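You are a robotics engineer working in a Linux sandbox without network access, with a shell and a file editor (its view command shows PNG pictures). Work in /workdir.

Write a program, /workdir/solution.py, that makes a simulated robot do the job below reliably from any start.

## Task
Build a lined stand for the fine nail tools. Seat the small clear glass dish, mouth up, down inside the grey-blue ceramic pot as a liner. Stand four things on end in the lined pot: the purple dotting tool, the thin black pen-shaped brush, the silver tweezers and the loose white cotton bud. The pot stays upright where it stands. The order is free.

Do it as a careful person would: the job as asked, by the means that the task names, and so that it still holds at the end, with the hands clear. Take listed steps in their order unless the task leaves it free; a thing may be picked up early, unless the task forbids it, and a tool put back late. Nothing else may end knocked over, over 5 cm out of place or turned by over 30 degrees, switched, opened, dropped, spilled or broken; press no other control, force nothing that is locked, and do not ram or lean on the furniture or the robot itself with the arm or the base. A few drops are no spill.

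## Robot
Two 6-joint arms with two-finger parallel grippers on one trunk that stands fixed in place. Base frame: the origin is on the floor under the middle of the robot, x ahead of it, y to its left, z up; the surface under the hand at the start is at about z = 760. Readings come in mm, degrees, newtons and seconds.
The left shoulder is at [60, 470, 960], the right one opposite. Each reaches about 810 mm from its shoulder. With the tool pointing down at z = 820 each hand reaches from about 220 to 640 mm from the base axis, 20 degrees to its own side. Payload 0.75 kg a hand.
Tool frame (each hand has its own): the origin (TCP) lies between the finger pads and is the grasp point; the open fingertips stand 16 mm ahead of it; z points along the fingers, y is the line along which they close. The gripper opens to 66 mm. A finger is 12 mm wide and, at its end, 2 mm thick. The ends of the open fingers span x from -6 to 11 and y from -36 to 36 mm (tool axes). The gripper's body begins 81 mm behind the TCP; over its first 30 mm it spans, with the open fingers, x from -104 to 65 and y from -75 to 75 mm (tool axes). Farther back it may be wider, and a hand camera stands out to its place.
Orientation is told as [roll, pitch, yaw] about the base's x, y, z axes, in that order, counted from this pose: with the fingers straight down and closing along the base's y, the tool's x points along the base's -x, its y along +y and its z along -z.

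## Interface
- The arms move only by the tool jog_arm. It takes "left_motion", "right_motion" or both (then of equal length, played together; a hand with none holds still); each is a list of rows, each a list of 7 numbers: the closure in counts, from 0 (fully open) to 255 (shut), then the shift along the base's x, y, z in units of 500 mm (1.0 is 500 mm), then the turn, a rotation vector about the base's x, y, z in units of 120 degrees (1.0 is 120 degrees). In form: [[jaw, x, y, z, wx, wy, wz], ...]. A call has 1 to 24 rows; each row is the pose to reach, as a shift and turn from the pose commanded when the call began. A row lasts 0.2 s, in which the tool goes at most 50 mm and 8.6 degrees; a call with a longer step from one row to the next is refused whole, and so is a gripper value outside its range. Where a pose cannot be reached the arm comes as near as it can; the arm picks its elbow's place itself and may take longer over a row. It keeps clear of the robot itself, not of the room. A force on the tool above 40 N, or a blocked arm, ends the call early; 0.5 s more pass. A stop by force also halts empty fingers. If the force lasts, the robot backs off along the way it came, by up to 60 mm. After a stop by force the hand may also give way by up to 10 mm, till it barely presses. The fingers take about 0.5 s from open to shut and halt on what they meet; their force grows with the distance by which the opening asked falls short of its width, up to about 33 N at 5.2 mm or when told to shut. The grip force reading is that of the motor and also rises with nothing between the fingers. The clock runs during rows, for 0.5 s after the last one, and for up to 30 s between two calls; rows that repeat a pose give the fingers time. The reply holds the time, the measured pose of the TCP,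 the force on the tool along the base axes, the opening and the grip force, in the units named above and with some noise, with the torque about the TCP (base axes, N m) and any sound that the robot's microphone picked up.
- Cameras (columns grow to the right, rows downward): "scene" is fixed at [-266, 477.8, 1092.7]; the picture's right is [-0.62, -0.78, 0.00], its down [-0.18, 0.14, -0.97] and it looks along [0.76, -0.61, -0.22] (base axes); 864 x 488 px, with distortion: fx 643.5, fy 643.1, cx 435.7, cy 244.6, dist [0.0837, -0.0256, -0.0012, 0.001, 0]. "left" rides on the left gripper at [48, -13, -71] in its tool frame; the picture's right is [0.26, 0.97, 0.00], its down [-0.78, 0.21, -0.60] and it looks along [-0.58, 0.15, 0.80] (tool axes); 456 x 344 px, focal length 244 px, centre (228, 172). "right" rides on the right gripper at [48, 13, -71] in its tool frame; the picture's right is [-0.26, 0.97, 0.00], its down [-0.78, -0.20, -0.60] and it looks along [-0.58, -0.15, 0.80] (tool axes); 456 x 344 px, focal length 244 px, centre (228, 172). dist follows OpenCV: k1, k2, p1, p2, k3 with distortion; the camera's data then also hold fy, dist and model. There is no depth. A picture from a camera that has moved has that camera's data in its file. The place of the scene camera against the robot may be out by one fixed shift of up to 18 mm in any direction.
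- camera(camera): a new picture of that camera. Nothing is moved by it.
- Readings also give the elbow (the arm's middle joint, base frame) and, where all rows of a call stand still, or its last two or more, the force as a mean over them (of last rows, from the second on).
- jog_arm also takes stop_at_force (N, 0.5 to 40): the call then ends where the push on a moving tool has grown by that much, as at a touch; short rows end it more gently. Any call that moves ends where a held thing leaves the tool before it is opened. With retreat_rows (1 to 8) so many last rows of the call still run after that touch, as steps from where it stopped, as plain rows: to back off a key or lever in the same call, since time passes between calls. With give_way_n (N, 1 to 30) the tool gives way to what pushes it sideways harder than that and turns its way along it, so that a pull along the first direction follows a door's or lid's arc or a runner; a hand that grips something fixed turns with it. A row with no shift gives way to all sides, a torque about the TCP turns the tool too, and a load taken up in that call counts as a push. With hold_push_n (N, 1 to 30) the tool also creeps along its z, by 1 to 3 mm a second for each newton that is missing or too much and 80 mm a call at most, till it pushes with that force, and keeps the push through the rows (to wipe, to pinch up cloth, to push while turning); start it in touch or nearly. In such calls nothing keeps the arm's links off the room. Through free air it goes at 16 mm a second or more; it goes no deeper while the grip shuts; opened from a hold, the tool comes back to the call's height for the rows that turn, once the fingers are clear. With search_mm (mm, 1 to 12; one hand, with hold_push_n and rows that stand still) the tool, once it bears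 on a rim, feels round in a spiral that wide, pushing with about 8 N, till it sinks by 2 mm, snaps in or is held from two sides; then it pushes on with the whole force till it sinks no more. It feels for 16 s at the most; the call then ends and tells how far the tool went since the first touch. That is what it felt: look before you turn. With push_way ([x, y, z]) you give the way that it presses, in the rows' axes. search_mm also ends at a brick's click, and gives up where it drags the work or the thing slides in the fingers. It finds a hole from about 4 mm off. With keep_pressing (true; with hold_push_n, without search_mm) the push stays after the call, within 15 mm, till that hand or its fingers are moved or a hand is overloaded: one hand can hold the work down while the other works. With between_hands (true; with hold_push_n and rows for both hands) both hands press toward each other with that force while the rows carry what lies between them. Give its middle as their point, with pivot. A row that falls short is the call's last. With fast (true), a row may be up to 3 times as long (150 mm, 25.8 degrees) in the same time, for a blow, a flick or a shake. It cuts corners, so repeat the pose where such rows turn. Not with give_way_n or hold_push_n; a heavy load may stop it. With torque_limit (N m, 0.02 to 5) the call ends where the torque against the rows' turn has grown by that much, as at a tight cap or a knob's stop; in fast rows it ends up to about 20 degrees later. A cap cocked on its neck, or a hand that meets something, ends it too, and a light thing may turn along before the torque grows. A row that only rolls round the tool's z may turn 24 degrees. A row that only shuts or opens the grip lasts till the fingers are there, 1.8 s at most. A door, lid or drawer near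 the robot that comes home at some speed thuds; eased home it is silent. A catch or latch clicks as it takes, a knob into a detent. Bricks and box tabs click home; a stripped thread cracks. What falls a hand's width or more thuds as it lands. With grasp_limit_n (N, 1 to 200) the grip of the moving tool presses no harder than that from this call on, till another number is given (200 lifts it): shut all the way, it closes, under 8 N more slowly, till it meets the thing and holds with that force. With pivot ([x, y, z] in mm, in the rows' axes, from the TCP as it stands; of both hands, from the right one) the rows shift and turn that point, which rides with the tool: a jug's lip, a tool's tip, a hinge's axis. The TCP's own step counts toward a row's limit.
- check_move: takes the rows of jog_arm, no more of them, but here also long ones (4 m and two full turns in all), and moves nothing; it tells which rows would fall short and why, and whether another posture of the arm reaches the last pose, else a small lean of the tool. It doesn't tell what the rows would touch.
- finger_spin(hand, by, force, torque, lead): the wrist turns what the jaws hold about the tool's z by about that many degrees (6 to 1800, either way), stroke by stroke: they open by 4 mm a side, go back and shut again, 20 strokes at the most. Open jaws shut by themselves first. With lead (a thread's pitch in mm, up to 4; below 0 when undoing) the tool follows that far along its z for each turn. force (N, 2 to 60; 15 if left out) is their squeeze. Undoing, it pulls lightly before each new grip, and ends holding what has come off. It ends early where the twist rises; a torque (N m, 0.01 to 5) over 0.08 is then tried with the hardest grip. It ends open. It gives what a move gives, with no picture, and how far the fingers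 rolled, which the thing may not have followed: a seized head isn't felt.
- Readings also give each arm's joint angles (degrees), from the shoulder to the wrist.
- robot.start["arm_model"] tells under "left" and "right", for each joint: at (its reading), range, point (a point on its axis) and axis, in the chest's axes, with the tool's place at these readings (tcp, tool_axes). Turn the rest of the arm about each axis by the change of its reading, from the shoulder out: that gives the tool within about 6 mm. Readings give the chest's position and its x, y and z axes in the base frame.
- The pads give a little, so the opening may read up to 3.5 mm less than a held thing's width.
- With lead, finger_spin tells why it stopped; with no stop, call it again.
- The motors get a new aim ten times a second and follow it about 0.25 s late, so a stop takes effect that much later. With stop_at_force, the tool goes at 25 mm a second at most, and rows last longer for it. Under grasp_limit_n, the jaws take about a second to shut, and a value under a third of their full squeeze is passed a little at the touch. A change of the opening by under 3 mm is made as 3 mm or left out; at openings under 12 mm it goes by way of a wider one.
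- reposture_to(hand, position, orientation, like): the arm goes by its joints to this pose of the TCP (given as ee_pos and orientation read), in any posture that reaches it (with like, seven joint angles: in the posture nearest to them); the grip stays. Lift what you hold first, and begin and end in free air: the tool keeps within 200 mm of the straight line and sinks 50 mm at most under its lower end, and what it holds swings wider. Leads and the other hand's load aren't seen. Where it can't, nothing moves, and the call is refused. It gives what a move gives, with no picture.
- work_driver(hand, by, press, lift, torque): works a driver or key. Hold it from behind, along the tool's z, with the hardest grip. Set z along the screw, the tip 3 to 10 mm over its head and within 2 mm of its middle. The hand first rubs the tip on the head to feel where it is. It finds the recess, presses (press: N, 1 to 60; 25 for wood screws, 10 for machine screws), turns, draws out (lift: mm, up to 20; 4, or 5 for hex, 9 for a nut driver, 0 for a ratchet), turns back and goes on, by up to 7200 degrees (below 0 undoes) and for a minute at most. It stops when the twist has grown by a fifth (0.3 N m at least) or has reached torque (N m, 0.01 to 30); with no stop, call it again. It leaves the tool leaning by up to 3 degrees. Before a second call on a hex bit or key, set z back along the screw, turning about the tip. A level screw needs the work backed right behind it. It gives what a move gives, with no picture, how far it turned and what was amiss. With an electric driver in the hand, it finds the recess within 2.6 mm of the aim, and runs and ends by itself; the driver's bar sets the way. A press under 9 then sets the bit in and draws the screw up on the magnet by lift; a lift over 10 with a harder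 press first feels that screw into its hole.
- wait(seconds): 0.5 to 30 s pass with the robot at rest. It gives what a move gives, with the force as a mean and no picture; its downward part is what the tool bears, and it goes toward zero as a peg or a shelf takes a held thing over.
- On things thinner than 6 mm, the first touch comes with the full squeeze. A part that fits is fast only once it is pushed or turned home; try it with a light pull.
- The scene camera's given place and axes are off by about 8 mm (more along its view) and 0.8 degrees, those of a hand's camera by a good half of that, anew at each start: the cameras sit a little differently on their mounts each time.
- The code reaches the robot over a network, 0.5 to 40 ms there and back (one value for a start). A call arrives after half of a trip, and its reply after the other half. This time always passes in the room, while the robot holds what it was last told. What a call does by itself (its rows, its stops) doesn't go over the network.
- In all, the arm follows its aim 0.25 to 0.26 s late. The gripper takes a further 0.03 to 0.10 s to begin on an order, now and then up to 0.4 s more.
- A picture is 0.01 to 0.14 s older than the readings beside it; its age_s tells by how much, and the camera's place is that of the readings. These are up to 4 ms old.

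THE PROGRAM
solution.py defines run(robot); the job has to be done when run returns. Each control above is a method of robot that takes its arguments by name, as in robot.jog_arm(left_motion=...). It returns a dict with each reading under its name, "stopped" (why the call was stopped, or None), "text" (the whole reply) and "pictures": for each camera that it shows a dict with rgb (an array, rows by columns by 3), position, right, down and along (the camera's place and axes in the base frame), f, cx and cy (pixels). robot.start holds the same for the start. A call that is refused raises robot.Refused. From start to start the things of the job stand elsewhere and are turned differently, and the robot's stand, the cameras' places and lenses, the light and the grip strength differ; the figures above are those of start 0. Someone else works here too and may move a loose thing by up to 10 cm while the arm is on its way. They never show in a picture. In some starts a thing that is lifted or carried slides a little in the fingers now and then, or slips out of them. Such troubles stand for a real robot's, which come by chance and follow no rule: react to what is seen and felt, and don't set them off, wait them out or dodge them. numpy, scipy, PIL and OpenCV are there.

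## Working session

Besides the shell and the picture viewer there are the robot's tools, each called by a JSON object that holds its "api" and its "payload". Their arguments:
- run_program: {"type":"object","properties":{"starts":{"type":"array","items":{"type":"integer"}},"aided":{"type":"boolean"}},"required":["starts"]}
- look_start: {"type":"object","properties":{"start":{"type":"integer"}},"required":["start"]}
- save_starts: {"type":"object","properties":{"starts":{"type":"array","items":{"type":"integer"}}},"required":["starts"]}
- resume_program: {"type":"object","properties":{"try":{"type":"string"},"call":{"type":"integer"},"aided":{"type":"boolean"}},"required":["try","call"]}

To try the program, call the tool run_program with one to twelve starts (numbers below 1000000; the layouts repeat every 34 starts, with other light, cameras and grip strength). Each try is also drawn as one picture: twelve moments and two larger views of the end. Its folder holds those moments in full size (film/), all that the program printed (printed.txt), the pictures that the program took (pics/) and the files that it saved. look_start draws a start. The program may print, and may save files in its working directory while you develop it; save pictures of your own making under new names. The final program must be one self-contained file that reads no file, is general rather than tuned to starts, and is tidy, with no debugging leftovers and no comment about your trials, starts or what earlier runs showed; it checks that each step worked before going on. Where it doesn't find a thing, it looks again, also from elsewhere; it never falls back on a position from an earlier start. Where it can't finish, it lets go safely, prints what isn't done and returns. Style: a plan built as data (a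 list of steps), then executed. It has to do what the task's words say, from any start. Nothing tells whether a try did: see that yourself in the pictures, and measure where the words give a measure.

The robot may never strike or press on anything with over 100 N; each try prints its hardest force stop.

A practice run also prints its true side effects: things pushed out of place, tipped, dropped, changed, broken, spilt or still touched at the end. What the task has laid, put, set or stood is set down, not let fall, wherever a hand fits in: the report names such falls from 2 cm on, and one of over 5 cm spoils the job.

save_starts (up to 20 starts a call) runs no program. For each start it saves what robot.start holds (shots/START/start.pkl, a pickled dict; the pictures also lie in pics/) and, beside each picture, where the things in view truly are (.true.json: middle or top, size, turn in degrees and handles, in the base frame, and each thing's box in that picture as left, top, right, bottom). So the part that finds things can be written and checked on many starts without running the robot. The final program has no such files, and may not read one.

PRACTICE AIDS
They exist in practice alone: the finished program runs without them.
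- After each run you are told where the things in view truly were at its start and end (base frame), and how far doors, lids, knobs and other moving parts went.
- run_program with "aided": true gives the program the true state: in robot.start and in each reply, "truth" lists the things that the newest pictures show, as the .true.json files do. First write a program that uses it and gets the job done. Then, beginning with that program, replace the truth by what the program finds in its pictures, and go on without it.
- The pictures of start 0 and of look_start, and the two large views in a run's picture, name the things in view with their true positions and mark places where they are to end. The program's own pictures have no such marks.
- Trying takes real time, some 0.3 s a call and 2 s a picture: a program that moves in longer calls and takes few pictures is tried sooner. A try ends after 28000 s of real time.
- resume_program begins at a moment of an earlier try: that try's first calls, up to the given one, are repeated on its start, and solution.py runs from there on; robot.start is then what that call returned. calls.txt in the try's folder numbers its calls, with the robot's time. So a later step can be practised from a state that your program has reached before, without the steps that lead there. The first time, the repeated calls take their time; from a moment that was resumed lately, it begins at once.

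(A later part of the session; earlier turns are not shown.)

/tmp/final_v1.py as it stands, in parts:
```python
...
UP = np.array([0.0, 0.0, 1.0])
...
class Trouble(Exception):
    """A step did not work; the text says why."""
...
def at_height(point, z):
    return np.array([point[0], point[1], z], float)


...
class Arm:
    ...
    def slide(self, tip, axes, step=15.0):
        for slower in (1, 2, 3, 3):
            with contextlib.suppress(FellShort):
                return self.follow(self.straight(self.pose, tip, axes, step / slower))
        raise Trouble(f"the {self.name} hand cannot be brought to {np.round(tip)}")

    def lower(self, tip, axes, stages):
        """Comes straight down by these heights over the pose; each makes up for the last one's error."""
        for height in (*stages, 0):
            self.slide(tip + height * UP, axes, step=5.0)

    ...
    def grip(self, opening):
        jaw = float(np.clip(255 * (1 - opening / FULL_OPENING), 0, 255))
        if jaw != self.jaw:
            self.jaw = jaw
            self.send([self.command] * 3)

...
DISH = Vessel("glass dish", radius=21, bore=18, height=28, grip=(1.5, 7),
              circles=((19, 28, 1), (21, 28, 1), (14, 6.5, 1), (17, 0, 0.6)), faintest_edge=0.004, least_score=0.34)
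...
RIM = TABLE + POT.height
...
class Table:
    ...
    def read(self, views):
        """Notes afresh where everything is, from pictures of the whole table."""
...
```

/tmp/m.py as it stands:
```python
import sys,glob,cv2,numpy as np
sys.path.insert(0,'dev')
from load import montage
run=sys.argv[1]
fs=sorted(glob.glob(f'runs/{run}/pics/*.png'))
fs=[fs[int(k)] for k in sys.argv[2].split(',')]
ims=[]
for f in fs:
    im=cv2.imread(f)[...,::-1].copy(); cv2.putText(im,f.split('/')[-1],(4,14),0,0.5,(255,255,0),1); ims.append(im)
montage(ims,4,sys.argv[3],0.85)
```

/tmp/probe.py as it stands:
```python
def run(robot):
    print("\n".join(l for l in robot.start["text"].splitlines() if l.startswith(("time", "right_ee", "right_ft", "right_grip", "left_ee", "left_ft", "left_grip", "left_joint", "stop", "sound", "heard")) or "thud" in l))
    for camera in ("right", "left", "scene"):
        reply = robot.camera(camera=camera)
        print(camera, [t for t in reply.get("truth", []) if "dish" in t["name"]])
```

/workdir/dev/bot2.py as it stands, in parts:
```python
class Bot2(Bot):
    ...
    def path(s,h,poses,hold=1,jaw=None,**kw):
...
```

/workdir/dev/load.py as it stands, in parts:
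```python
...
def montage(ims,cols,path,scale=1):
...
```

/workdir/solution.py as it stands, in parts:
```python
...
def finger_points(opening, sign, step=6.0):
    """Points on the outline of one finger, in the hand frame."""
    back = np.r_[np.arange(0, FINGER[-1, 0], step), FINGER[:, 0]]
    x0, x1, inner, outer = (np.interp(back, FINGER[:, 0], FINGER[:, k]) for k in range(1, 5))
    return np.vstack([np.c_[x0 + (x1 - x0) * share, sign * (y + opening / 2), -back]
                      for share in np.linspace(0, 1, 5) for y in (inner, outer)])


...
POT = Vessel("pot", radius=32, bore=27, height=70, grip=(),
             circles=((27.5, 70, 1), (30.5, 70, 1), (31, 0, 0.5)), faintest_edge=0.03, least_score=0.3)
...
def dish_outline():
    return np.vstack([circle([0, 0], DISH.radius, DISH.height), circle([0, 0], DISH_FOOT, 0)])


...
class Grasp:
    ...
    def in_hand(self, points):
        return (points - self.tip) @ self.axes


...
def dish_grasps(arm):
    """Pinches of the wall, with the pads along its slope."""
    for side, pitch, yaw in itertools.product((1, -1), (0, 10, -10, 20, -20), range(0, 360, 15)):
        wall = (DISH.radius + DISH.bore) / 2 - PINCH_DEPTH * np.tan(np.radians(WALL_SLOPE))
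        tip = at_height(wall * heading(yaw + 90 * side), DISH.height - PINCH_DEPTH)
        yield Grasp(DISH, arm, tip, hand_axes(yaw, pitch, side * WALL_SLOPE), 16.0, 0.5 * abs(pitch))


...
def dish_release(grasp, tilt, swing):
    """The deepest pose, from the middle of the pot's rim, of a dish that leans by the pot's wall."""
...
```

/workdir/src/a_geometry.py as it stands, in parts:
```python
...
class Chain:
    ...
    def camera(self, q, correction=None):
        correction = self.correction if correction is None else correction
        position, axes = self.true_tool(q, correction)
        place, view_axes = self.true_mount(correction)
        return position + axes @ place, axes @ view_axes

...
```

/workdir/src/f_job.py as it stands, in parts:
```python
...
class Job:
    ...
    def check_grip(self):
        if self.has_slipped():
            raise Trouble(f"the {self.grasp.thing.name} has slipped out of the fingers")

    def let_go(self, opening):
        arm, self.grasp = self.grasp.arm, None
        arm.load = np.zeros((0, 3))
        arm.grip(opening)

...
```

```bash
cd /workdir; python3 - <<'E'
import sys,cv2
sys.path.insert(0,'dev')
from load import montage
a=cv2.imread('runs/027_start61218/pics/111_right.png')[...,::-1]
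b=cv2.imread('runs/027_start61218/pics/112_left.png')[...,::-1]
c=cv2.imread('runs/027_start61218/pics/113_scene.png')[...,::-1]
import numpy as np
g=lambda i:(255*(i/255.)**0.7).astype(np.uint8)
montage([g(cv2.resize(a[20:230,100:330],None,fx=2.2,fy=2.2,interpolation=cv2.INTER_CUBIC)),g(cv2.resize(b[40:200,90:260],None,fx=2.9,fy=2.9,interpolation=cv2.INTER_CUBIC)),g(cv2.resize(c[230:400,190:360],None,fx=2.8,fy=2.8,interpolation=cv2.INTER_CUBIC))],3,'/tmp/m.png')
E
grep -n "^def \|^class \|^[A-Z_]* = " solution.py | sed -n 28,120p; ls src dev
```

```text
275:class Arm:
457:def plane_grid(low, high, z, step=1.0):
462:def find_fingertips(views):
491:def flat_matches(views):
519:def fit_corrections(chains, views, pairs):
552:WORK_AREA = np.array([[230.0, -400.0], [650.0, 400.0]])
556:class Vessel:
569:class Rod:
590:class Spot:
602:POT = Vessel("pot", radius=32, bore=27, height=70, grip=(),
604:DISH = Vessel("glass dish", radius=21, bore=18, height=28, grip=(1.5, 7),
606:DOTTER = Rod("dotting tool", length=125, thickness=7, point=31, holds=(76, 68, 84, 60, 50), grip=(4, 9), seat=(-5, 2),
608:BRUSH = Rod("brush", length=125, thickness=7, point=31, holds=(76, 68, 84, 60, 50), grip=(4, 9), seat=(0, -5),
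611:TWEEZERS = Rod("pair of tweezers", length=110, thickness=9, point=0, holds=(65, 59, 71, 53), grip=(-1, 10), seat=(3, 4),
615:BUD = Rod("cotton bud", length=74, thickness=4, point=0, holds=(56, 50), grip=(-1, 5), seat=(7, 0),
618:RODS = (DOTTER, BRUSH, TWEEZERS, BUD)  # the most distinct first
621:def around(spot, reach):
626:def blur(image, sigma):
630:def peak(scores):
638:def find_vessel(vessel, views, area, hidden=(), pot=None):
664:def front_edge(views):
675:def contrast_map(views, area, hidden=()):
687:def busy(contrast):
691:def patterned(contrast):
700:def rod_pattern(rod, along, across):
712:def correlation(pattern, patch, window, faintest):
717:def strip_points(spot, along, across):
721:def look_up(values, origin, points, order=1):
727:def centred_on_detail(rod, spot, contrast, origin):
738:def match_rod(rod, contrast, origin):
776:def rod_presence(rod, spot, view):
790:def rod_line(rod, spot, count=26):
794:def blank(image, rod, spot, origin):
802:RIM = TABLE + POT.height
803:POT_FLOOR = TABLE + 6.0
804:LINER_FLOOR = POT_FLOOR + 6.5
805:CLUTTER_HEIGHT = TABLE + 72.0      # of the tallest things beside the work strip
806:WALL_SLOPE = 8.0                   # of the dish
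807:DISH_FOOT = 17.0                   # radius
808:PINCH_DEPTH = 9.0
809:LEAN = 10.0                        # of a rod when it is let go, away from the robot
810:HOVER = RIM + 18.0
811:HARDEST = 55.0                     # the highest cost of a pose at the pot that is still taken
814:def dish_outline():
818:def vessel_points(vessel, middle):
822:def thing_points(thing, spot):
826:def is_there(thing, spot, view):
833:class Table:
955:class Grasp:
972:def strain(arm, poses):
979:def dish_grasps(arm):
987:def rod_grasps(rod, arm):
1000:def dish_release(grasp, tilt, swing):
1012:def plan_lining(grasp, table, near=None):
1028:def plan_righting(arm, pot, foot, axis):
1043:class Held:
1061:def standing_poses(rod, held, table, yaw):
1072:def plan_standing(arm, rod, held, table, yaws=range(-105, 106, 15)):
1085:def plan_grasp(thing, spot, arms, table):
1119:def plan_put_down(grasp, arms, table):
1143:def watching_pose(arm, target, yaw, slope, distance):
1150:def plan_watching(arm, target, yaw, slope, nearest, table, other=None):
1176:def seen_in_pot(view, points, pot):
1183:def dish_scores(views, feet, frames, pot=None):
1203:def measure_pinch(grasp, view, pose):
1214:def measure_liner(pot, views):
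1236:def change_map(view, other):
1248:def line_evidence(view, change, lines, width, hidden):
1260:def measure_held(rod, held, views, poses):
1277:def standing_score(rod, pot, view, earlier, hidden):
1295:OVERVIEWS = [(270, 200, 990, 0, 5, 0), (260, 60, 980, 0, 5, 0), (370, 130, 980, 0, 10, 0),
1297:SLANTED_VIEWS = [(470, 120, 930, -10, -35, 0), (480, 60, 930, 75, -40, 0), (400, 260, 930, -30, 0, 25)]
1298:EMPTY = 0.35        # shut fingers that read less may hold nothing
1301:class Job:
1615:PLAN = [
1623:ATTEMPTS = 5
1626:def run(robot):
dev:
ba.py
ba_004_start3.pkl
ba_004_start6.pkl
ba_004_start7.pkl
base.py
bot2.py
build.sh
c1.png
c2.png
c_br.png
c_bud.png
c_dish.png
c_dot.png
c_pot.png
c_tw.png
chk1.py
chk2.py
chk3.py
chk4.py
chk5.py
chk6.py
chk7.py
chk8.py
cl.py
cm.py
crops.py
dd.py
df.py
dishfit.py
drop.py
ed.py
final.py
fitq.py
fm.py
fp.py
fr.py
fs.py
fs2.py
fs3.py
ft.py
ft2.py
ft3.py
hm.py
hv.py
ig.py
kin.py
li.py
lint.py
load.py
m0.png
m1.png
mask.py
ml.py
mont.py
mp.py
plans.py
plans2.py
pnp0.py
pr.py
rec.py
reg.py
resume.py
sm.py
sr.py
t1.py
t2.py
tab.py
tl.py
tq.py
tw.pkl
tw.py
tw2.py
tw3.py
v.png
v0.png
v1.png
v2.png

src:
a_geometry.py
b_arm.py
c_calib.py
d_find.py
e_dish.py
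e_plan.py
e_watch.py
f_job.py
```

View /tmp/m.png

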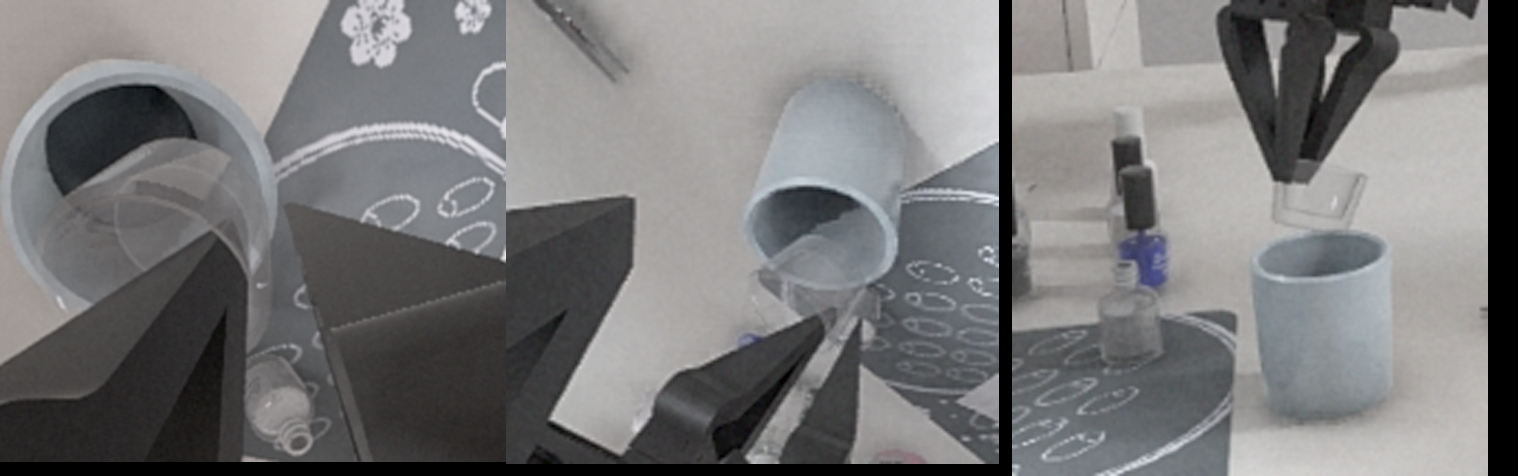

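```bash
cd /workdir; sed -n 800,832p solution.py; sed -n 952,1042p solution.py; cat dev/build.sh dev/final.py; grep -n "def lower_dish" -A42 src/f_job.py; cat dev/resume.py | head -40
```

```text
# What is known of the table, and which poses suit it
# ------------------------------------------------------------------------------------------
RIM = TABLE + POT.height
POT_FLOOR = TABLE + 6.0
LINER_FLOOR = POT_FLOOR + 6.5
CLUTTER_HEIGHT = TABLE + 72.0      # of the tallest things beside the work strip
WALL_SLOPE = 8.0                   # of the dish
DISH_FOOT = 17.0                   # radius
PINCH_DEPTH = 9.0
LEAN = 10.0                        # of a rod when it is let go, away from the robot
HOVER = RIM + 18.0
HARDEST = 55.0                     # the highest cost of a pose at the pot that is still taken


def dish_outline():
    return np.vstack([circle([0, 0], DISH.radius, DISH.height), circle([0, 0], DISH_FOOT, 0)])


def vessel_points(vessel, middle):
    return np.vstack([circle(middle, vessel.radius, middle[2] + way * vessel.height / 2) for way in (-1, 1)])


def thing_points(thing, spot):
    return vessel_points(thing, spot.middle) if isinstance(thing, Vessel) else rod_line(thing, spot)


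def is_there(thing, spot, view):
    if thing is DISH:
        seen = find_vessel(DISH, [view], around(spot, 8))
        return seen.score >= 0.8 * DISH.least_score and np.linalg.norm(seen.middle - spot.middle) < 4
    return rod_presence(thing, spot, view) > 0.45




@dataclass
class Grasp:
    """A hand's pose on a thing that lies at the origin with its head along x."""
    thing: object
    arm: Arm
    tip: np.ndarray
    axes: np.ndarray
    opening: float
    cost: float

    def pose(self, spot):
        swing = about_z(spot.angle)
        return at_height(spot.middle, TABLE) + swing @ self.tip, swing @ self.axes

    def in_hand(self, points):
        return (points - self.tip) @ self.axes


def strain(arm, poses):
    """A cost for poses near the arm's limits; infinite where one is out of reach."""
    postures = [arm.chain.solve(*pose) for pose in poses]
    ease, stretch = min(map(arm.chain.ease, postures)), max(map(arm.chain.stretch, postures))
    return np.inf if ease < 0 else 0.04 * max(14 - ease, 0) ** 2 + 0.7 * stretch


def dish_grasps(arm):
    """Pinches of the wall, with the pads along its slope."""
    for side, pitch, yaw in itertools.product((1, -1), (0, 10, -10, 20, -20), range(0, 360, 15)):
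        wall = (DISH.radius + DISH.bore) / 2 - PINCH_DEPTH * np.tan(np.radians(WALL_SLOPE))
        tip = at_height(wall * heading(yaw + 90 * side), DISH.height - PINCH_DEPTH)
        yield Grasp(DISH, arm, tip, hand_axes(yaw, pitch, side * WALL_SLOPE), 16.0, 0.5 * abs(pitch))


def rod_grasps(rod, arm):
    """Grips across the rod at table level, with the camera toward the end that goes down."""
    pitches = (12, 6, 18, 0) if rod is BUD else (20, 12, 4, 28)
    for (rank, hold), (order, pitch), roll, slack, yaw in itertools.product(
            enumerate(rod.holds), enumerate(pitches), (0, 10, -10, 20, -20), (14, 8), (0, 180)):
        axes, opening = hand_axes(yaw, pitch, roll), rod.thickness + slack
        lift = -(hand_points(opening) @ axes[2]).min()
        cost = 1.5 * rank + order + abs(roll) * (0.3 if rod.point else 1.5) + 2 * (slack < 10)
        if yaw and rod is not BUD:
            cost += 100 if rod.point else 5
        yield Grasp(rod, arm, at_height((hold - rod.length / 2) * heading(yaw), lift), axes, opening, cost)


def dish_release(grasp, tilt, swing):
    """The deepest pose, from the middle of the pot's rim, of a dish that leans by the pot's wall."""
    raised = heading(bearing(grasp.tip) + swing)
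    frame = turn(tilt * np.cross(raised, UP))
    low_rim = frame @ (at_height(-DISH.radius * raised, DISH.height) - grasp.tip)
    tip, axes = at_height((2 - POT.bore) * raised - low_rim, 0), frame @ grasp.axes
    fingers = tip + np.vstack([finger_points(9, sign, 2.0) for sign in (1, -1)]) @ axes.T
    depth = min(fingers[np.linalg.norm(fingers[:, :2], axis=1) > POT.bore - 1.5, 2].min(),
                RIM - POT_FLOOR - 4 + ((dish_outline() - grasp.tip) @ frame[2]).min())
    return tip - depth * UP, axes


def plan_lining(grasp, table, near=None):
    """The cost of the best pose at which to let the dish go, and that pose."""
    options = [(np.inf, None)]
    for tilt in (26, 28, 30, 33, 36, 40, 45):
        tip, axes = min((dish_release(grasp, tilt, swing) for swing in range(-50, 51, 10)), key=lambda pose: pose[0][2])
        fall = RIM + tip[2] - POT_FLOOR + (grasp.in_hand(dish_outline()) @ axes[2]).min()
        for yaw in range(0, 360, 15):
            pose = at_height(table.pot, RIM) + about_z(yaw) @ tip, about_z(yaw) @ axes
            cost = strain(grasp.arm, [pose, (at_height(pose[0], RIM + 52), pose[1])])
            cost += 0 if near is None else np.linalg.norm(turn_vector(pose[1] @ near.T)) / 10
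            options.append((cost + 1.3 * (tilt - 26) + 1.5 * max(fall - 7, 0), pose))
        if min(option[0] for option in options) < 1.3 * (tilt - 24):
            break
    return min(options, key=lambda option: option[0])


def plan_righting(arm, pot, foot, axis):
    """Poses by which shut fingers reach into a leaning dish and push its raised side to the wall."""
    raised = unit(at_height(-axis, 0))
    edge = (foot + DISH.height * axis - pot) @ raised + DISH.bore * axis[2]
    start = max(edge - 9, -19)
    options = []
    for yaw in range(0, 360, 15):
        poses = [(at_height(pot + out * raised, RIM + height),
                  turn(1.3 * out * np.cross(raised, UP)) @ hand_axes(bearing(raised) + yaw))
                 for out, height in ((start, 25), (start, -28), (19, -28), (10, -22), (10, 25))]
        options.append((strain(arm, poses) + 4 * abs(np.sin(np.radians(2 * yaw))), poses))
    return min(options, key=lambda option: option[0])


@dataclass
cd /workdir && cat src/a_geometry.py src/b_arm.py src/c_calib.py src/d_find.py src/e_*.py src/f_job.py dev/rec.py > solution.py && python3 -c "import solution"
"""the stripped build"""
import re,glob
names='a_geometry b_arm c_calib d_find e_plan e_dish e_watch f_job'.split()
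parts=[]
for n in names:
    L=[l for l in open(f'/workdir/src/{n}.py').read().splitlines() if not re.match(r'\s*(note|mark|peek|keep)\(',l)]
    parts.append('\n'.join(L).strip('\n'))
s='\n\n\n'.join(parts)+'\n'
assert not re.search(r'\b(note|mark|peek|keep)\(',s)
open('/workdir/solution.py','w').write(s)
compile(s,'solution.py','exec')
print(len(s.splitlines()),'lines; longest',max(map(len,s.splitlines())))
223:    def lower_dish(self):
224-        """Takes the dish, tilted, as deep into the pot as the fingers go, and lets it settle."""
225-        arm = self.fetch(DISH).arm
226-        for _ in range(3):
227-            tip, axes = self.release_for_dish()
228-            above, beside = (at_height(tip, RIM + 52) + short * unit(at_height(arm.chain.shoulder - tip, 0))
229-                             for short in (12, 90))
230-            self.travel(arm, beside, axes)
231-            if self.watch_pot([(point, axes) for point in (beside, above, tip)], RIM, -50 * arm.chain.side, 45):
232-                break
233-        else:
234-            raise Trouble("the pot does not keep its place")
235-        arm.slide(above, axes)
236-        self.check_grip()
237-        grasp, score = measure_pinch(self.grasp, arm.look(), arm.pose)
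238-        mark("pinch")
239-        if score > 0.2:
240-            self.grasp = grasp
241-            tip, axes = self.release_for_dish(axes)
242-        arm.lower(tip, axes, RIM - tip[2] + np.array([48, 40, 32, 22, 8, -6]))
243-        if not arm.settle(tip, axes):
244-            raise Trouble("the glass dish does not go into the pot")
245-        note("in", arm.pose[0] - tip, tip[2] - RIM, arm.opening)
246-        peek(arm)
247-        self.check_grip()
248-        self.table.inside.append(DISH)
249-        self.let_go(9)
250-        arm.slide(at_height(tip, RIM + 52), axes, step=6)
251-
252-    def release_for_dish(self, near=None):
253-        cost, pose = plan_lining(self.grasp, self.table, near)
254-        if cost > HARDEST + 10:
255-            raise Trouble("the glass dish cannot be taken into the pot as it is held")
256-        return pose
257-
258-    def look_into_pot(self):
259-        arm = min(self.arms, key=lambda one: np.linalg.norm(self.table.pot - one.chain.shoulder))
260-        self.park(self.other(arm))
261-        yaw = bearing(self.table.pot - arm.chain.shoulder)
262-        views = [self.look_at(arm, at_height(self.table.pot, RIM - 30), yaw + swing, 80, 170) for swing in (-40, 40)]
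263-        pot = find_vessel(POT, views, around(self.table.spots[POT], 100))
264-        mark("liner", middle=self.table.pot)
265-        if pot.score < POT.least_score:
"""resume.py run 'python code using job' : builds a solution.py that goes on from a recorded state"""
import sys,pickle,subprocess
run,code=sys.argv[1:3]
start,calls,dbg=pickle.load(open(run+'/rec.pkl','rb'))
import numpy as np
def plain(x):
    if isinstance(x,dict): return {k:plain(v) for k,v in x.items()}
    if isinstance(x,(list,tuple,np.ndarray)): return [plain(v) for v in x]
    return x.item() if isinstance(x,np.generic) else x
state=plain((start['arm_model'],start['chest position'],dbg['chains']))
subprocess.run('sh dev/build.sh',shell=True)
s=open('solution.py').read()
s+=f'''
_STATE={state!r}
_Job=Job
class Job(_Job):
    def __init__(self,robot):
        robot.start.setdefault('arm_model',_STATE[0]); robot.start.setdefault('chest position',_STATE[1])
        if 'left_ee_pos' not in robot.start: robot.start.update({{k:v for k,v in robot.wait(seconds=0.5).items() if k!='pictures'}})
        super().__init__(robot)
        for a,(c,m,t) in zip(self.arms,_STATE[2]):
            a.chain.correction=np.array(c); a.chain.mount=tuple(map(np.array,m)); a.chain.tip_in_camera=np.array(t)
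        job=self
        exec({code!r})
'''
open('solution.py','w').write(s)
```

```bash
cd /workdir; cat > /tmp/t.py <<'E'
import sys; sys.path.insert(0,'/tmp')
import numpy as np, final_v1 as S
gs=[g for g in S.dish_grasps(None)][::24]
for g in gs:
  for tilt in (26,33,45):
    tip,axes=min((S.dish_release(g,tilt,sw) for sw in range(-50,51,10)),key=lambda p:p[0][2])
    fall=S.RIM+tip[2]-S.POT_FLOOR+(g.in_hand(S.dish_outline())@axes[2]).min()
    row=[]
    for h in (0,3,6,9,12,15,20,25):
        best=0
        for o in range(5,50):
            f=tip+[0,0,h]+np.vstack([S.finger_points(o,s,2.0) for s in (1,-1)])@axes.T
            f=f[f[:,2]<-0.01]
            if len(f)==0 or np.linalg.norm(f[:,:2],axis=1).max()<=S.POT.bore-1.5: best=o
            else: break
        row.append(best)
    print(g.cost,tilt,np.round(tip,1),'hand tilt',round(np.degrees(np.arccos(-axes[2,2]))),'fall',round(fall,1),row)
E
python3 /tmp/t.py; cp /tmp/probe.py solution.py
```

```text
0.0 26 [  0.   14.2 -25.7] hand tilt 18 fall 5.8 [7, 10, 11, 14, 16, 17, 19, 49]
0.0 33 [  0.   12.8 -22. ] hand tilt 25 fall 6.9 [9, 14, 19, 23, 23, 24, 47, 49]
0.0 45 [  0.    9.1 -11.4] hand tilt 37 fall 14.2 [9, 15, 21, 27, 33, 39, 49, 49]
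5.0 26 [ -1.3  14.6 -23.1] hand tilt 16 fall 8.9 [9, 10, 13, 14, 15, 16, 19, 49]
5.0 33 [ -1.8  13.3 -24.3] hand tilt 23 fall 5.3 [9, 14, 18, 19, 20, 20, 44, 49]
5.0 45 [ -3.   10.  -11.6] hand tilt 35 fall 14.9 [9, 15, 22, 28, 34, 39, 49, 49]
5.0 26 [  0.7  14.3 -24.6] hand tilt 18 fall 7.0 [7, 10, 12, 14, 16, 17, 19, 49]
5.0 33 [  0.9  12.9 -22.7] hand tilt 25 fall 6.3 [9, 14, 19, 22, 23, 23, 45, 49]
5.0 45 [  1.6   9.3 -12.1] hand tilt 36 fall 13.8 [9, 15, 21, 27, 32, 38, 49, 49]
10.0 26 [ -1.9  15.  -15.2] hand tilt 16 fall 17.3 [10, 11, 14, 16, 17, 49, 49, 49]
10.0 33 [ -2.5  13.9 -25.1] hand tilt 21 fall 5.1 [9, 13, 15, 17, 17, 18, 20, 49]
10.0 45 [ -4.2  10.9 -15.3] hand tilt 31 fall 12.1 [9, 14, 20, 25, 32, 38, 48, 49]
10.0 26 [  1.9  15.  -17.5] hand tilt 16 fall 15.1 [10, 11, 13, 15, 16, 18, 49, 49]
10.0 33 [  2.5  13.9 -26.2] hand tilt 21 fall 4.0 [9, 12, 14, 15, 17, 17, 20, 49]
10.0 45 [  3.   10.  -13.7] hand tilt 34 fall 12.8 [9, 15, 21, 27, 33, 38, 49, 49]
0.0 26 [  0.  -14.2 -25.7] hand tilt 18 fall 5.8 [7, 10, 11, 14, 16, 17, 19, 49]
0.0 33 [  0.  -12.8 -22. ] hand tilt 25 fall 6.9 [9, 14, 19, 23, 23, 24, 47, 49]
0.0 45 [  0.   -9.1 -11.4] hand tilt 37 fall 14.2 [9, 15, 21, 27, 33, 39, 49, 49]
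5.0 26 [ -1.3 -14.6 -23.1] hand tilt 16 fall 8.9 [9, 10, 13, 14, 15, 16, 19, 49]
5.0 33 [ -1.8 -13.3 -24.3] hand tilt 23 fall 5.3 [9, 14, 18, 19, 20, 20, 44, 49]
5.0 45 [ -3.  -10.  -11.6] hand tilt 35 fall 14.9 [9, 15, 22, 28, 34, 39, 49, 49]
5.0 26 [  0.7 -14.3 -24.6] hand tilt 18 fall 7.0 [7, 10, 12, 14, 16, 17, 19, 49]
5.0 33 [  0.9 -12.9 -22.7] hand tilt 25 fall 6.3 [9, 14, 19, 22, 23, 23, 45, 49]
5.0 45 [  1.6  -9.3 -12.1] hand tilt 36 fall 13.8 [9, 15, 21, 27, 32, 38, 49, 49]
10.0 26 [ -1.9 -15.  -15.2] hand tilt 16 fall 17.3 [10, 11, 14, 16, 17, 49, 49, 49]
10.0 33 [ -2.5 -13.9 -25.1] hand tilt 21 fall 5.1 [9, 13, 15, 17, 17, 18, 20, 49]
10.0 45 [ -4.2 -10.9 -15.3] hand tilt 31 fall 12.1 [9, 14, 20, 25, 32, 38, 48, 49]
10.0 26 [  1.9 -15.  -17.5] hand tilt 16 fall 15.1 [10, 11, 13, 15, 16, 18, 49, 49]
10.0 33 [  2.5 -13.9 -26.2] hand tilt 21 fall 4.0 [9, 12, 14, 15, 17, 17, 20, 49]
10.0 45 [  3.  -10.  -13.7] hand tilt 34 fall 12.8 [9, 15, 21, 27, 33, 38, 49, 49]
```

{"api": "resume_program", "payload": {"try": "026_start61218", "call": 88, "aided": true}}

```text
start 61218: the program ran to its end; ended at 161 s after 3 calls; force stops 0; side effects: dappen dish is still touched; tool pot is still touched; dappen dish does not stay where it was left; picture: runs/028_start61218/film.png
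truly, at the start (base frame, mm): glass dish middle [437.0, -119.0, 774.0], turned 161.0 degrees; tool pot middle [464.0, 5.0, 795.0], turned 19.0 degrees; dotting tool middle [383.0, 157.0, 764.0], turned -90.0 degrees; clean-up brush middle [340.0, 167.0, 764.0], turned -90.0 degrees; decal tweezers middle [328.0, -55.0, 765.0], turned -5.0 degrees; cotton bud middle [340.0, 10.0, 762.0], turned 0.0 degrees; tweezers arm middle [323.0, -50.0, 764.0], turned to -0.0 degrees (shut 0.0, open 4.0); practice nail on the grey stand middle [533.0, 215.0, 778.0], turned -78.0 degrees; practice nail on the white stand middle [540.0, 270.0, 778.0], turned -95.0 degrees; practice nail on the black stand middle [600.0, 275.0, 778.0], turned -104.0 degrees; polish brush cap middle [641.0, 85.0, 770.0], turned 32.0 degrees; polish brush cap middle [555.0, -155.0, 798.0], turned -115.0 degrees; silver stamping polish middle [555.0, -65.0, 785.0], turned -80.0 degrees; penguin stamping plate middle [639.0, 112.0, 762.0], turned 126.0 degrees; flowered work mat middle [648.0, 100.0, 761.0], turned -90.0 degrees; jelly stamper head middle [670.0, 265.0, 813.0], slid to -0.0 (shut 0.0, open 4.0)
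truly, at the end (base frame, mm): glass dish middle [463.0, 4.0, 790.0], turned 125.0 degrees; tool pot middle [462.0, 4.0, 795.0], turned 20.0 degrees; dotting tool middle [383.0, 157.0, 764.0], turned -90.0 degrees; clean-up brush middle [340.0, 167.0, 764.0], turned -90.0 degrees; decal tweezers middle [328.0, -55.0, 765.0], turned -5.0 degrees; cotton bud middle [340.0, 10.0, 762.0], turned 0.0 degrees; silver stamping polish middle [555.0, -65.0, 785.0], turned -80.0 degrees; tweezers arm middle [323.0, -50.0, 764.0], turned to -0.0 degrees (shut 0.0, open 4.0); polish brush cap middle [641.0, 85.0, 770.0], turned 32.0 degrees; polish brush cap middle [555.0, -155.0, 798.0], turned -115.0 degrees; scraper card middle [649.0, 11.0, 762.0], turned -93.0 degrees; blue stamping polish middle [555.0, -155.0, 783.0], turned -115.0 degrees; penguin stamping plate middle [639.0, 112.0, 762.0], turned 126.0 degrees; flowered work mat middle [648.0, 100.0, 761.0], turned -90.0 degrees; practice nail on the grey stand middle [533.0, 215.0, 778.0], turned -78.0 degrees; polish brush cap middle [625.0, -160.0, 798.0], turned -87.0 degrees
truly, parts that move: tweezers arm turns from 0 (shut) to 4 (open) degrees: -0 at the start, -0 to -0 on the way, -0 at the end; jelly stamper head slides from 0 (shut) to 4 (open) mm: -0 at the start, -0 to -0 on the way, -0 at the end; sticky roll turns from 0 (shut) to 360 (open) degrees: -0 at the start, -0 to -0 on the way, -0 at the end
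time: 160.4
left_ee_pos: [377.5, 118.2, 992.1]
left_ft_force: [-4.2, 5.5, 0.9]
left_grip_width: 65.9
left_gripper_force: 0.0
left_joint angles: [47.8, 9.7, 0.0, 93.3, 0.3, 55.7, -1.0]
right_ee_pos: [472.2, 8.8, 816.6]
right_ft_force: [-6.1, -7.4, 4.4]
right_grip_width: 9.2
right_gripper_force: 0.0
right [{'name': 'glass dish', 'centre': [463.0, 4.0, 790.0], 'size': [42.0, 41.0, 28.0], 'yaw': 125.0, 'tilt': 28, 'foot_top_z': [765.0, 815.0]}]
left [{'name': 'glass dish', 'centre': [463.0, 4.0, 790.0], 'size': [42.0, 41.0, 28.0], 'yaw': 125.0, 'tilt': 28, 'foot_top_z': [765.0, 815.0]}]
scene [{'name': 'glass dish', 'centre': [463.0, 4.0, 790.0], 'size': [42.0, 41.0, 28.0], 'yaw': 125.0, 'tilt': 28, 'foot_top_z': [765.0, 815.0]}]
```

```bash
cd /workdir; cp /tmp/final_v1.py solution.py; ls runs/028*/pics | tail -6
```

```text
110_right.json
110_right.png
111_left.json
111_left.png
112_scene.json
112_scene.png
```

```bash
cd /workdir; cat > solution.py <<'E'
def run(robot):
    def move(opening, dz):
        jaw = 255 * (1 - opening / 66)
        r = robot.jog_arm(right_motion=[[jaw, 0, 0, dz / 500, 0, 0, 0]] * 3)
        t = [t for t in robot.camera(camera="right").get("truth", []) if "dish" in t["name"]]
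        print(opening, dz, r["right_ee_pos"], r["right_grip_width"], r["right_ft_force"], [(x["centre"], x["tilt"], x["yaw"]) for x in t])
    move(9, 6); move(9, 6); move(12.5, 0); move(16, 0); move(16, 10); move(16, 10); move(0, 0)
E
```

```text
(no output)
```

{"api": "resume_program", "payload": {"try": "026_start61218", "call": 88, "aided": true}}

```text
start 61218: the program ran to its end; ended at 169 s after 14 calls; force stops 0; side effects: none; picture: runs/029_start61218/film.png
truly, at the start (base frame, mm): glass dish middle [437.0, -119.0, 774.0], turned 161.0 degrees; tool pot middle [464.0, 5.0, 795.0], turned 19.0 degrees; dotting tool middle [383.0, 157.0, 764.0], turned -90.0 degrees; clean-up brush middle [340.0, 167.0, 764.0], turned -90.0 degrees; decal tweezers middle [328.0, -55.0, 765.0], turned -5.0 degrees; cotton bud middle [340.0, 10.0, 762.0], turned 0.0 degrees; tweezers arm middle [323.0, -50.0, 764.0], turned to -0.0 degrees (shut 0.0, open 4.0); practice nail on the grey stand middle [533.0, 215.0, 778.0], turned -78.0 degrees; practice nail on the white stand middle [540.0, 270.0, 778.0], turned -95.0 degrees; practice nail on the black stand middle [600.0, 275.0, 778.0], turned -104.0 degrees; polish brush cap middle [641.0, 85.0, 770.0], turned 32.0 degrees; polish brush cap middle [555.0, -155.0, 798.0], turned -115.0 degrees; silver stamping polish middle [555.0, -65.0, 785.0], turned -80.0 degrees; penguin stamping plate middle [639.0, 112.0, 762.0], turned 126.0 degrees; flowered work mat middle [648.0, 100.0, 761.0], turned -90.0 degrees; jelly stamper head middle [670.0, 265.0, 813.0], slid to -0.0 (shut 0.0, open 4.0)
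truly, at the end (base frame, mm): glass dish middle [464.0, 5.0, 780.0], turned 116.0 degrees; tool pot middle [462.0, 2.0, 795.0], turned 18.0 degrees; dotting tool middle [383.0, 157.0, 764.0], turned -90.0 degrees; clean-up brush middle [340.0, 167.0, 764.0], turned -90.0 degrees; decal tweezers middle [328.0, -55.0, 765.0], turned -5.0 degrees; cotton bud middle [340.0, 10.0, 762.0], turned 0.0 degrees; silver stamping polish middle [555.0, -65.0, 785.0], turned -80.0 degrees; tweezers arm middle [323.0, -50.0, 764.0], turned to -0.0 degrees (shut 0.0, open 4.0); polish brush cap middle [555.0, -155.0, 798.0], turned -115.0 degrees; polish brush cap middle [641.0, 85.0, 770.0], turned 32.0 degrees; blue stamping polish middle [555.0, -155.0, 783.0], turned -115.0 degrees; scraper card middle [649.0, 11.0, 762.0], turned -93.0 degrees; penguin stamping plate middle [639.0, 112.0, 762.0], turned 126.0 degrees; flowered work mat middle [648.0, 100.0, 761.0], turned -90.0 degrees; practice nail on the grey stand middle [533.0, 215.0, 778.0], turned -78.0 degrees; polish brush cap middle [625.0, -160.0, 798.0], turned -87.0 degrees
truly, parts that move: tweezers arm turns from 0 (shut) to 4 (open) degrees: -0 at the start, -0 to -0 on the way, -0 at the end; jelly stamper head slides from 0 (shut) to 4 (open) mm: -0 at the start, -0 to -0 on the way, -0 at the end
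9 6 [471.2, 7.9, 815.9] 9.1 [-3.8, -5.8, 0.8] [([462.0, 3.0, 789.0], 27, 125.0)]
9 6 [470.0, 6.1, 815.3] 9.2 [-9.5, -11.8, -2.5] [([462.0, 5.0, 785.0], 19, 119.0)]
12.5 0 [469.5, 6.7, 815.6] 11.8 [7.1, 9.0, 0.4] [([463.0, 5.0, 781.0], 2, 117.0)]
16 0 [469.9, 6.2, 815.8] 12.2 [-4.9, -6.1, -0.8] [([463.0, 5.0, 781.0], 2, 117.0)]
16 10 [468.7, 4.4, 817.0] 13.7 [-4.2, -5.2, -4.5] [([463.0, 4.0, 782.0], 3, 117.0)]
16 10 [468.5, 4.3, 821.2] 15.5 [-1.0, -0.7, -7.2] [([464.0, 5.0, 780.0], 0, 116.0)]
0 0 [468.6, 4.4, 821.8] 0.0 [10.1, 11.9, -4.7] [([464.0, 5.0, 780.0], 0, 116.0)]
```

```bash
cd /workdir; cp /tmp/final_v1.py solution.py
```

```text
(no output)
```

```bash
cd /workdir; cat > solution.py <<'E'
def run(robot):
    print("\n".join(l for l in robot.start["text"].splitlines() if not l.startswith(("right", "chest"))))
    robot.camera(camera="left"); robot.camera(camera="scene")
E
```

```text
(no output)
```

{"api": "resume_program", "payload": {"try": "026_start91831", "call": 187}}

```text
start 91831: the program ran to its end; ended at 341 s after 2 calls; force stops 0; side effects: none; picture: runs/030_start91831/film.png
truly, at the start (base frame, mm): glass dish middle [413.0, -118.0, 774.0], turned -175.0 degrees; tool pot middle [415.0, 17.0, 795.0], turned 74.0 degrees; dotting tool middle [383.0, 157.0, 764.0], turned -90.0 degrees; clean-up brush middle [340.0, 168.0, 764.0], turned -90.0 degrees; decal tweezers middle [327.0, 23.0, 765.0], turned 91.0 degrees; cotton bud middle [340.0, 10.0, 762.0], turned 0.0 degrees; tweezers arm middle [323.0, 16.0, 764.0], turned to -0.0 degrees (shut 0.0, open 4.0); polish brush cap middle [555.0, -155.0, 798.0], turned -115.0 degrees; polish brush cap middle [565.0, -215.0, 798.0], turned -101.0 degrees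; blue stamping polish middle [555.0, -155.0, 783.0], turned -115.0 degrees; silver stamping polish middle [555.0, -65.0, 785.0], turned -80.0 degrees; white stamping polish middle [565.0, -215.0, 783.0], turned -101.0 degrees; polish brush cap middle [570.0, -280.0, 798.0], turned -59.0 degrees; polish brush cap middle [625.0, -160.0, 798.0], turned -87.0 degrees; gel polish bottle middle [570.0, -280.0, 783.0], turned -59.0 degrees; polish brush cap middle [635.0, -220.0, 798.0], turned -73.0 degrees
truly, at the end (base frame, mm): tool pot middle [415.0, 17.0, 795.0], turned 74.0 degrees; dotting tool middle [383.0, 157.0, 764.0], turned -90.0 degrees; clean-up brush middle [340.0, 168.0, 764.0], turned -90.0 degrees; decal tweezers middle [431.0, 23.0, 823.0], turned -2.0 degrees; tweezers arm middle [432.0, 24.0, 815.0], turned to -0.0 degrees (shut 0.0, open 4.0); practice nail on the grey stand middle [533.0, 215.0, 778.0], turned -78.0 degrees; polish brush cap middle [641.0, 86.0, 770.0], turned 32.0 degrees; penguin stamping plate middle [639.0, 112.0, 762.0], turned 127.0 degrees; flowered work mat middle [648.0, 100.0, 761.0], turned -90.0 degrees; silver stamping polish middle [555.0, -65.0, 785.0], turned -80.0 degrees; scraper card middle [649.0, 11.0, 762.0], turned -93.0 degrees; polish brush cap middle [570.0, -280.0, 798.0], turned -59.0 degrees; polish brush cap middle [565.0, -215.0, 798.0], turned -101.0 degrees; gel polish bottle middle [570.0, -280.0, 783.0], turned -59.0 degrees; blue stamping polish middle [555.0, -155.0, 783.0], turned -115.0 degrees; polish brush cap middle [555.0, -155.0, 798.0], turned -115.0 degrees
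truly, parts that move: tweezers arm turns from 0 (shut) to 4 (open) degrees: -0 at the start, -0 to 4.2 on the way, -0 at the end
time: 340.4
left_ee_pos: [339.8, 189.8, 777.6]
left_orientation: [1.9, 21.2, 91.8]
left_ft_force: [7.2, -2.9, 9.1]
left_wrist_torque: [0.08, 0.44, -0.27]
left_grip_width: 21.1
left_gripper_force: 0.1
left_joint angles: [36.1, 24.5, 0.0, 120.2, 39.0, 29.2, 94.1]
left_elbow: [204.1, 364.9, 1208.1]
left joints allow a turn about the tool's z of: [270.0, -80.0]
```

```bash
cd /workdir; cp /tmp/final_v1.py solution.py; ls runs/030*/pics | tail -4;  python3 /tmp/m.py 026_start91831 39,40,41,42 /tmp/m.png
```

```text
221_left.json
221_left.png
222_scene.json
222_scene.png
```

View /tmp/m.png

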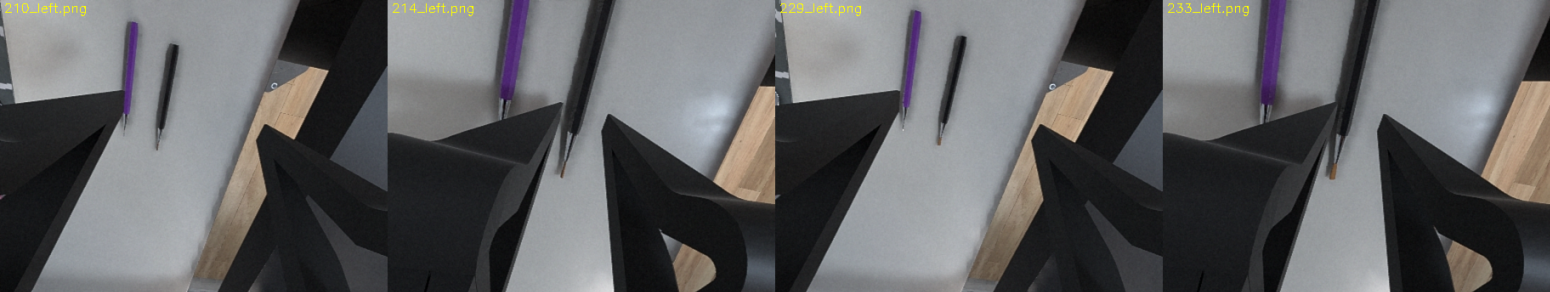

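```bash
cd /workdir; python3 - <<'E'
p='src/f_job.py'
s=open(p).read()
old='''        self.check_grip()
        self.table.inside.append(DISH)
        self.let_go(9)
        arm.slide(at_height(tip, RIM + 52), axes, step=6)
'''
new='''        self.check_grip()
        self.leave_dish(tip, axes)
        arm.slide(at_height(tip, RIM + 52), axes)

    def leave_dish(self, tip, axes):
        """Opens as the pot makes room, then feels at the rim whether the dish has come up with the fingers."""
        grasp, arm, load = self.grasp, self.grasp.arm, self.grasp.arm.load
        self.table.inside.append(DISH)
        for opening in (9, 12, 14):
            self.let_go(opening)
            arm.slide(tip + 8 * UP, axes, step=4)
            arm.grip(opening + 5)
            arm.slide(at_height(tip, RIM + 2), axes, step=6)
            arm.grip(0)
            if arm.opening < DISH.grip[0]:
                return
            self.grasp, arm.load = grasp, load
            arm.lower(tip, axes, (8,))
        self.table.inside.remove(DISH)
        raise Trouble("the glass dish does not come off the fingers")
'''
assert s.count(old)==1
open(p,'w').write(s.replace(old,new))
E
python3 dev/final.py; python3 dev/lint.py; diff solution.py /tmp/final_v1.py; sed -n '/^class Table/,/^@dataclass/p' solution.py
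```

```text
1673 lines; longest 120
unused run
1520,1525d1519
<         self.leave_dish(tip, axes)
<         arm.slide(at_height(tip, RIM + 52), axes)
< 
<     def leave_dish(self, tip, axes):
<         """Opens as the pot makes room, then feels at the rim whether the dish has come up with the fingers."""
<         grasp, arm, load = self.grasp, self.grasp.arm, self.grasp.arm.load
1527,1538c1521,1522
<         for opening in (9, 12, 14):
<             self.let_go(opening)
<             arm.slide(tip + 8 * UP, axes, step=4)
<             arm.grip(opening + 5)
<             arm.slide(at_height(tip, RIM + 2), axes, step=6)
<             arm.grip(0)
<             if arm.opening < DISH.grip[0]:
<                 return
<             self.grasp, arm.load = grasp, load
<             arm.lower(tip, axes, (8,))
<         self.table.inside.remove(DISH)
<         raise Trouble("the glass dish does not come off the fingers")
---
>         self.let_go(9)
>         arm.slide(at_height(tip, RIM + 52), axes, step=6)
class Table:
    """Where the things lie, which of them are in the pot, and what else is in the way."""

    def __init__(self):
        self.spots = {}
        self.wanted = [DISH, *RODS]     # what is not yet known to be in the pot
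        self.inside = []                # what was let go in it
        self.tries = collections.Counter()   # how often a hand has gone down to each thing
        self.moves = collections.Counter()   # how often each thing was put down again
        self.liner_offset = np.zeros(3)
        self.mapped = False
        self.front = None                    # the x of the table's edge
        self.ignored = None                  # a map of where no rod is looked for
        self.to_clutter = None               # a map of the distance to other things

    @property
    def pot(self):
        return self.spots[POT].middle

    @property
    def standing(self):
        return [thing for thing in self.inside if thing in RODS]

    @property
    def pot_top(self):
        return max([RIM] + [LINER_FLOOR + rod.length for rod in self.standing])

    @property
    def height(self):
        """The level above which an arm may travel freely."""
        return 20 + max(CLUTTER_HEIGHT, self.pot_top)

    def hidden(self):
        """The pot and what stands in it, which cover a part of the table in any picture."""
        spread = (self.pot_top - RIM) / 2
        top = circle(self.pot + [spread / 2, 0, 0], POT.radius + spread / 2, self.pot_top)
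        return [np.vstack([vessel_points(POT, self.pot), top])]

    def read(self, views):
        """Notes afresh where everything is, from pictures of the whole table."""
        pot = find_vessel(POT, views, WORK_AREA)
        if pot.score < POT.least_score:
            raise Trouble("the pot was not found")
        self.spots = {POT: pot}
        if DISH in self.wanted:
            dish = find_vessel(DISH, views, WORK_AREA, self.hidden(), self.pot)
            if dish.score >= DISH.least_score:
                self.spots[DISH] = dish
        contrast = contrast_map(views, WORK_AREA, self.hidden())
        if not self.mapped:
            self.front = front_edge(views)
        contrast[:, np.arange(*WORK_AREA[:, 0]) < self.front + 5] = 0
        if not self.mapped:
            self.ignored = patterned(contrast)
        contrast[self.ignored > 0] = 0
        for rod in RODS:
            if rod in self.wanted:
                spot = match_rod(rod, contrast, WORK_AREA[0])
                if spot.score >= rod.least_score:
                    self.spots[rod] = spot
                    blank(contrast, rod, spot, WORK_AREA[0])
        if not self.mapped:
            self.map_clutter(busy(contrast))

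    def map_clutter(self, marks):
        """Notes what else is on the table; once all of the job's things are known, the rest is ignored."""
        for vessel in {POT, DISH} & set(self.spots):
            cv2.circle(marks, np.round(self.spots[vessel].middle[:2] - WORK_AREA[0]).astype(int).tolist(),
                       int(vessel.radius + 15), 0, -1)
        self.to_clutter = cv2.distanceTransform(1 - (marks | self.ignored), cv2.DIST_L2, 5)
        self.mapped = set(self.wanted) <= set(self.spots)
        if self.mapped:
            others = cv2.dilate(cv2.morphologyEx(marks, cv2.MORPH_OPEN, np.ones((5, 5))), np.ones((13, 13)))
            for rod in set(RODS) & set(self.spots):
                blank(others, rod, self.spots[rod], WORK_AREA[0])
            self.ignored |= others

    def refine(self, thing, view, believed):
        """Where one picture from close by shows the thing, if that is about where it is believed to be."""
        if thing is DISH:
            seen = find_vessel(DISH, [view], around(believed, 10), self.hidden(), self.pot)
            seen.angle, least, widest = believed.angle, 0.3, 8
        else:
            area, least, widest = around(believed, 90), 0.56, 16 if thing.shiny else 8
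            contrast = contrast_map([view], area, self.hidden())
            contrast[look_up(self.ignored, WORK_AREA[0], plane_grid(*area, TABLE), 0) > 0] = 0
            for other in set(RODS) & set(self.spots) - {thing}:
                blank(contrast, other, self.spots[other], area[0])
            seen = match_rod(thing, contrast, area[0])
            if not thing.point and heading(seen.angle) @ heading(believed.angle) < 0:
                seen.angle += 180
        return seen if seen.score >= least and seen.gap(believed) < widest else None

    def crowding(self, points, skip=None):
        """A cost that grows as these points come near to anything but `skip`."""
        def gap(sideways, top):
            above = points[:, 2] - top
            overlap = np.clip(np.maximum(sideways, above), -4, 0)
            return (np.hypot(np.maximum(sideways, 0), np.maximum(above, 0)) + overlap).min()

        cost = 0.4 * max(10 - gap(look_up(self.to_clutter, WORK_AREA[0], points), CLUTTER_HEIGHT), 0)
        for thing, spot in self.spots.items():
            if thing is skip:
                continue
            if isinstance(thing, Vessel):
                sideways = np.linalg.norm(points[:, :2] - spot.middle[:2], axis=1) - thing.radius
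                cost += 0.4 * max(9 - gap(sideways, TABLE + thing.height), 0) ** 2
            else:
                sideways = cdist(points[:, :2], rod_line(thing, spot, 40)[:, :2]).min(axis=1)
                cost += 0.6 * max(5 - gap(sideways - thing.thickness / 2, TABLE + thing.thickness), 0) ** 2
        return cost + self.crowding_of_pot(points)

    def crowding_of_pot(self, points):
        """The same for the rods that stand in the pot, and for the robot's own stand."""
        tops = [self.pot + (LINER_FLOOR - self.pot[2]) * UP + rod.length * about_y(26) @ UP
                for rod in self.standing]
        stems = [np.linspace(at_height(self.pot + [23, 0, 0], RIM), top, 8) for top in tops]
        cost = 0.5 * max(25 - cdist(points, np.vstack(stems)).min(), 0) if stems else 0.0
        return cost + 50 * np.any((points[:, 0] < 205) & (points[:, 2] < 845))


@dataclass
```

```bash
cd /workdir; cp solution.py /tmp/final_v2.py; python3 -c "print([(n,n%34) for n in [102018,105404,108819,112232,115613,119020,122427,125812,129231,132623,136006]])"
```

```text
[(102018, 18), (105404, 4), (108819, 19), (112232, 32), (115613, 13), (119020, 20), (122427, 27), (125812, 12), (129231, 31), (132623, 23), (136006, 6)]
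```

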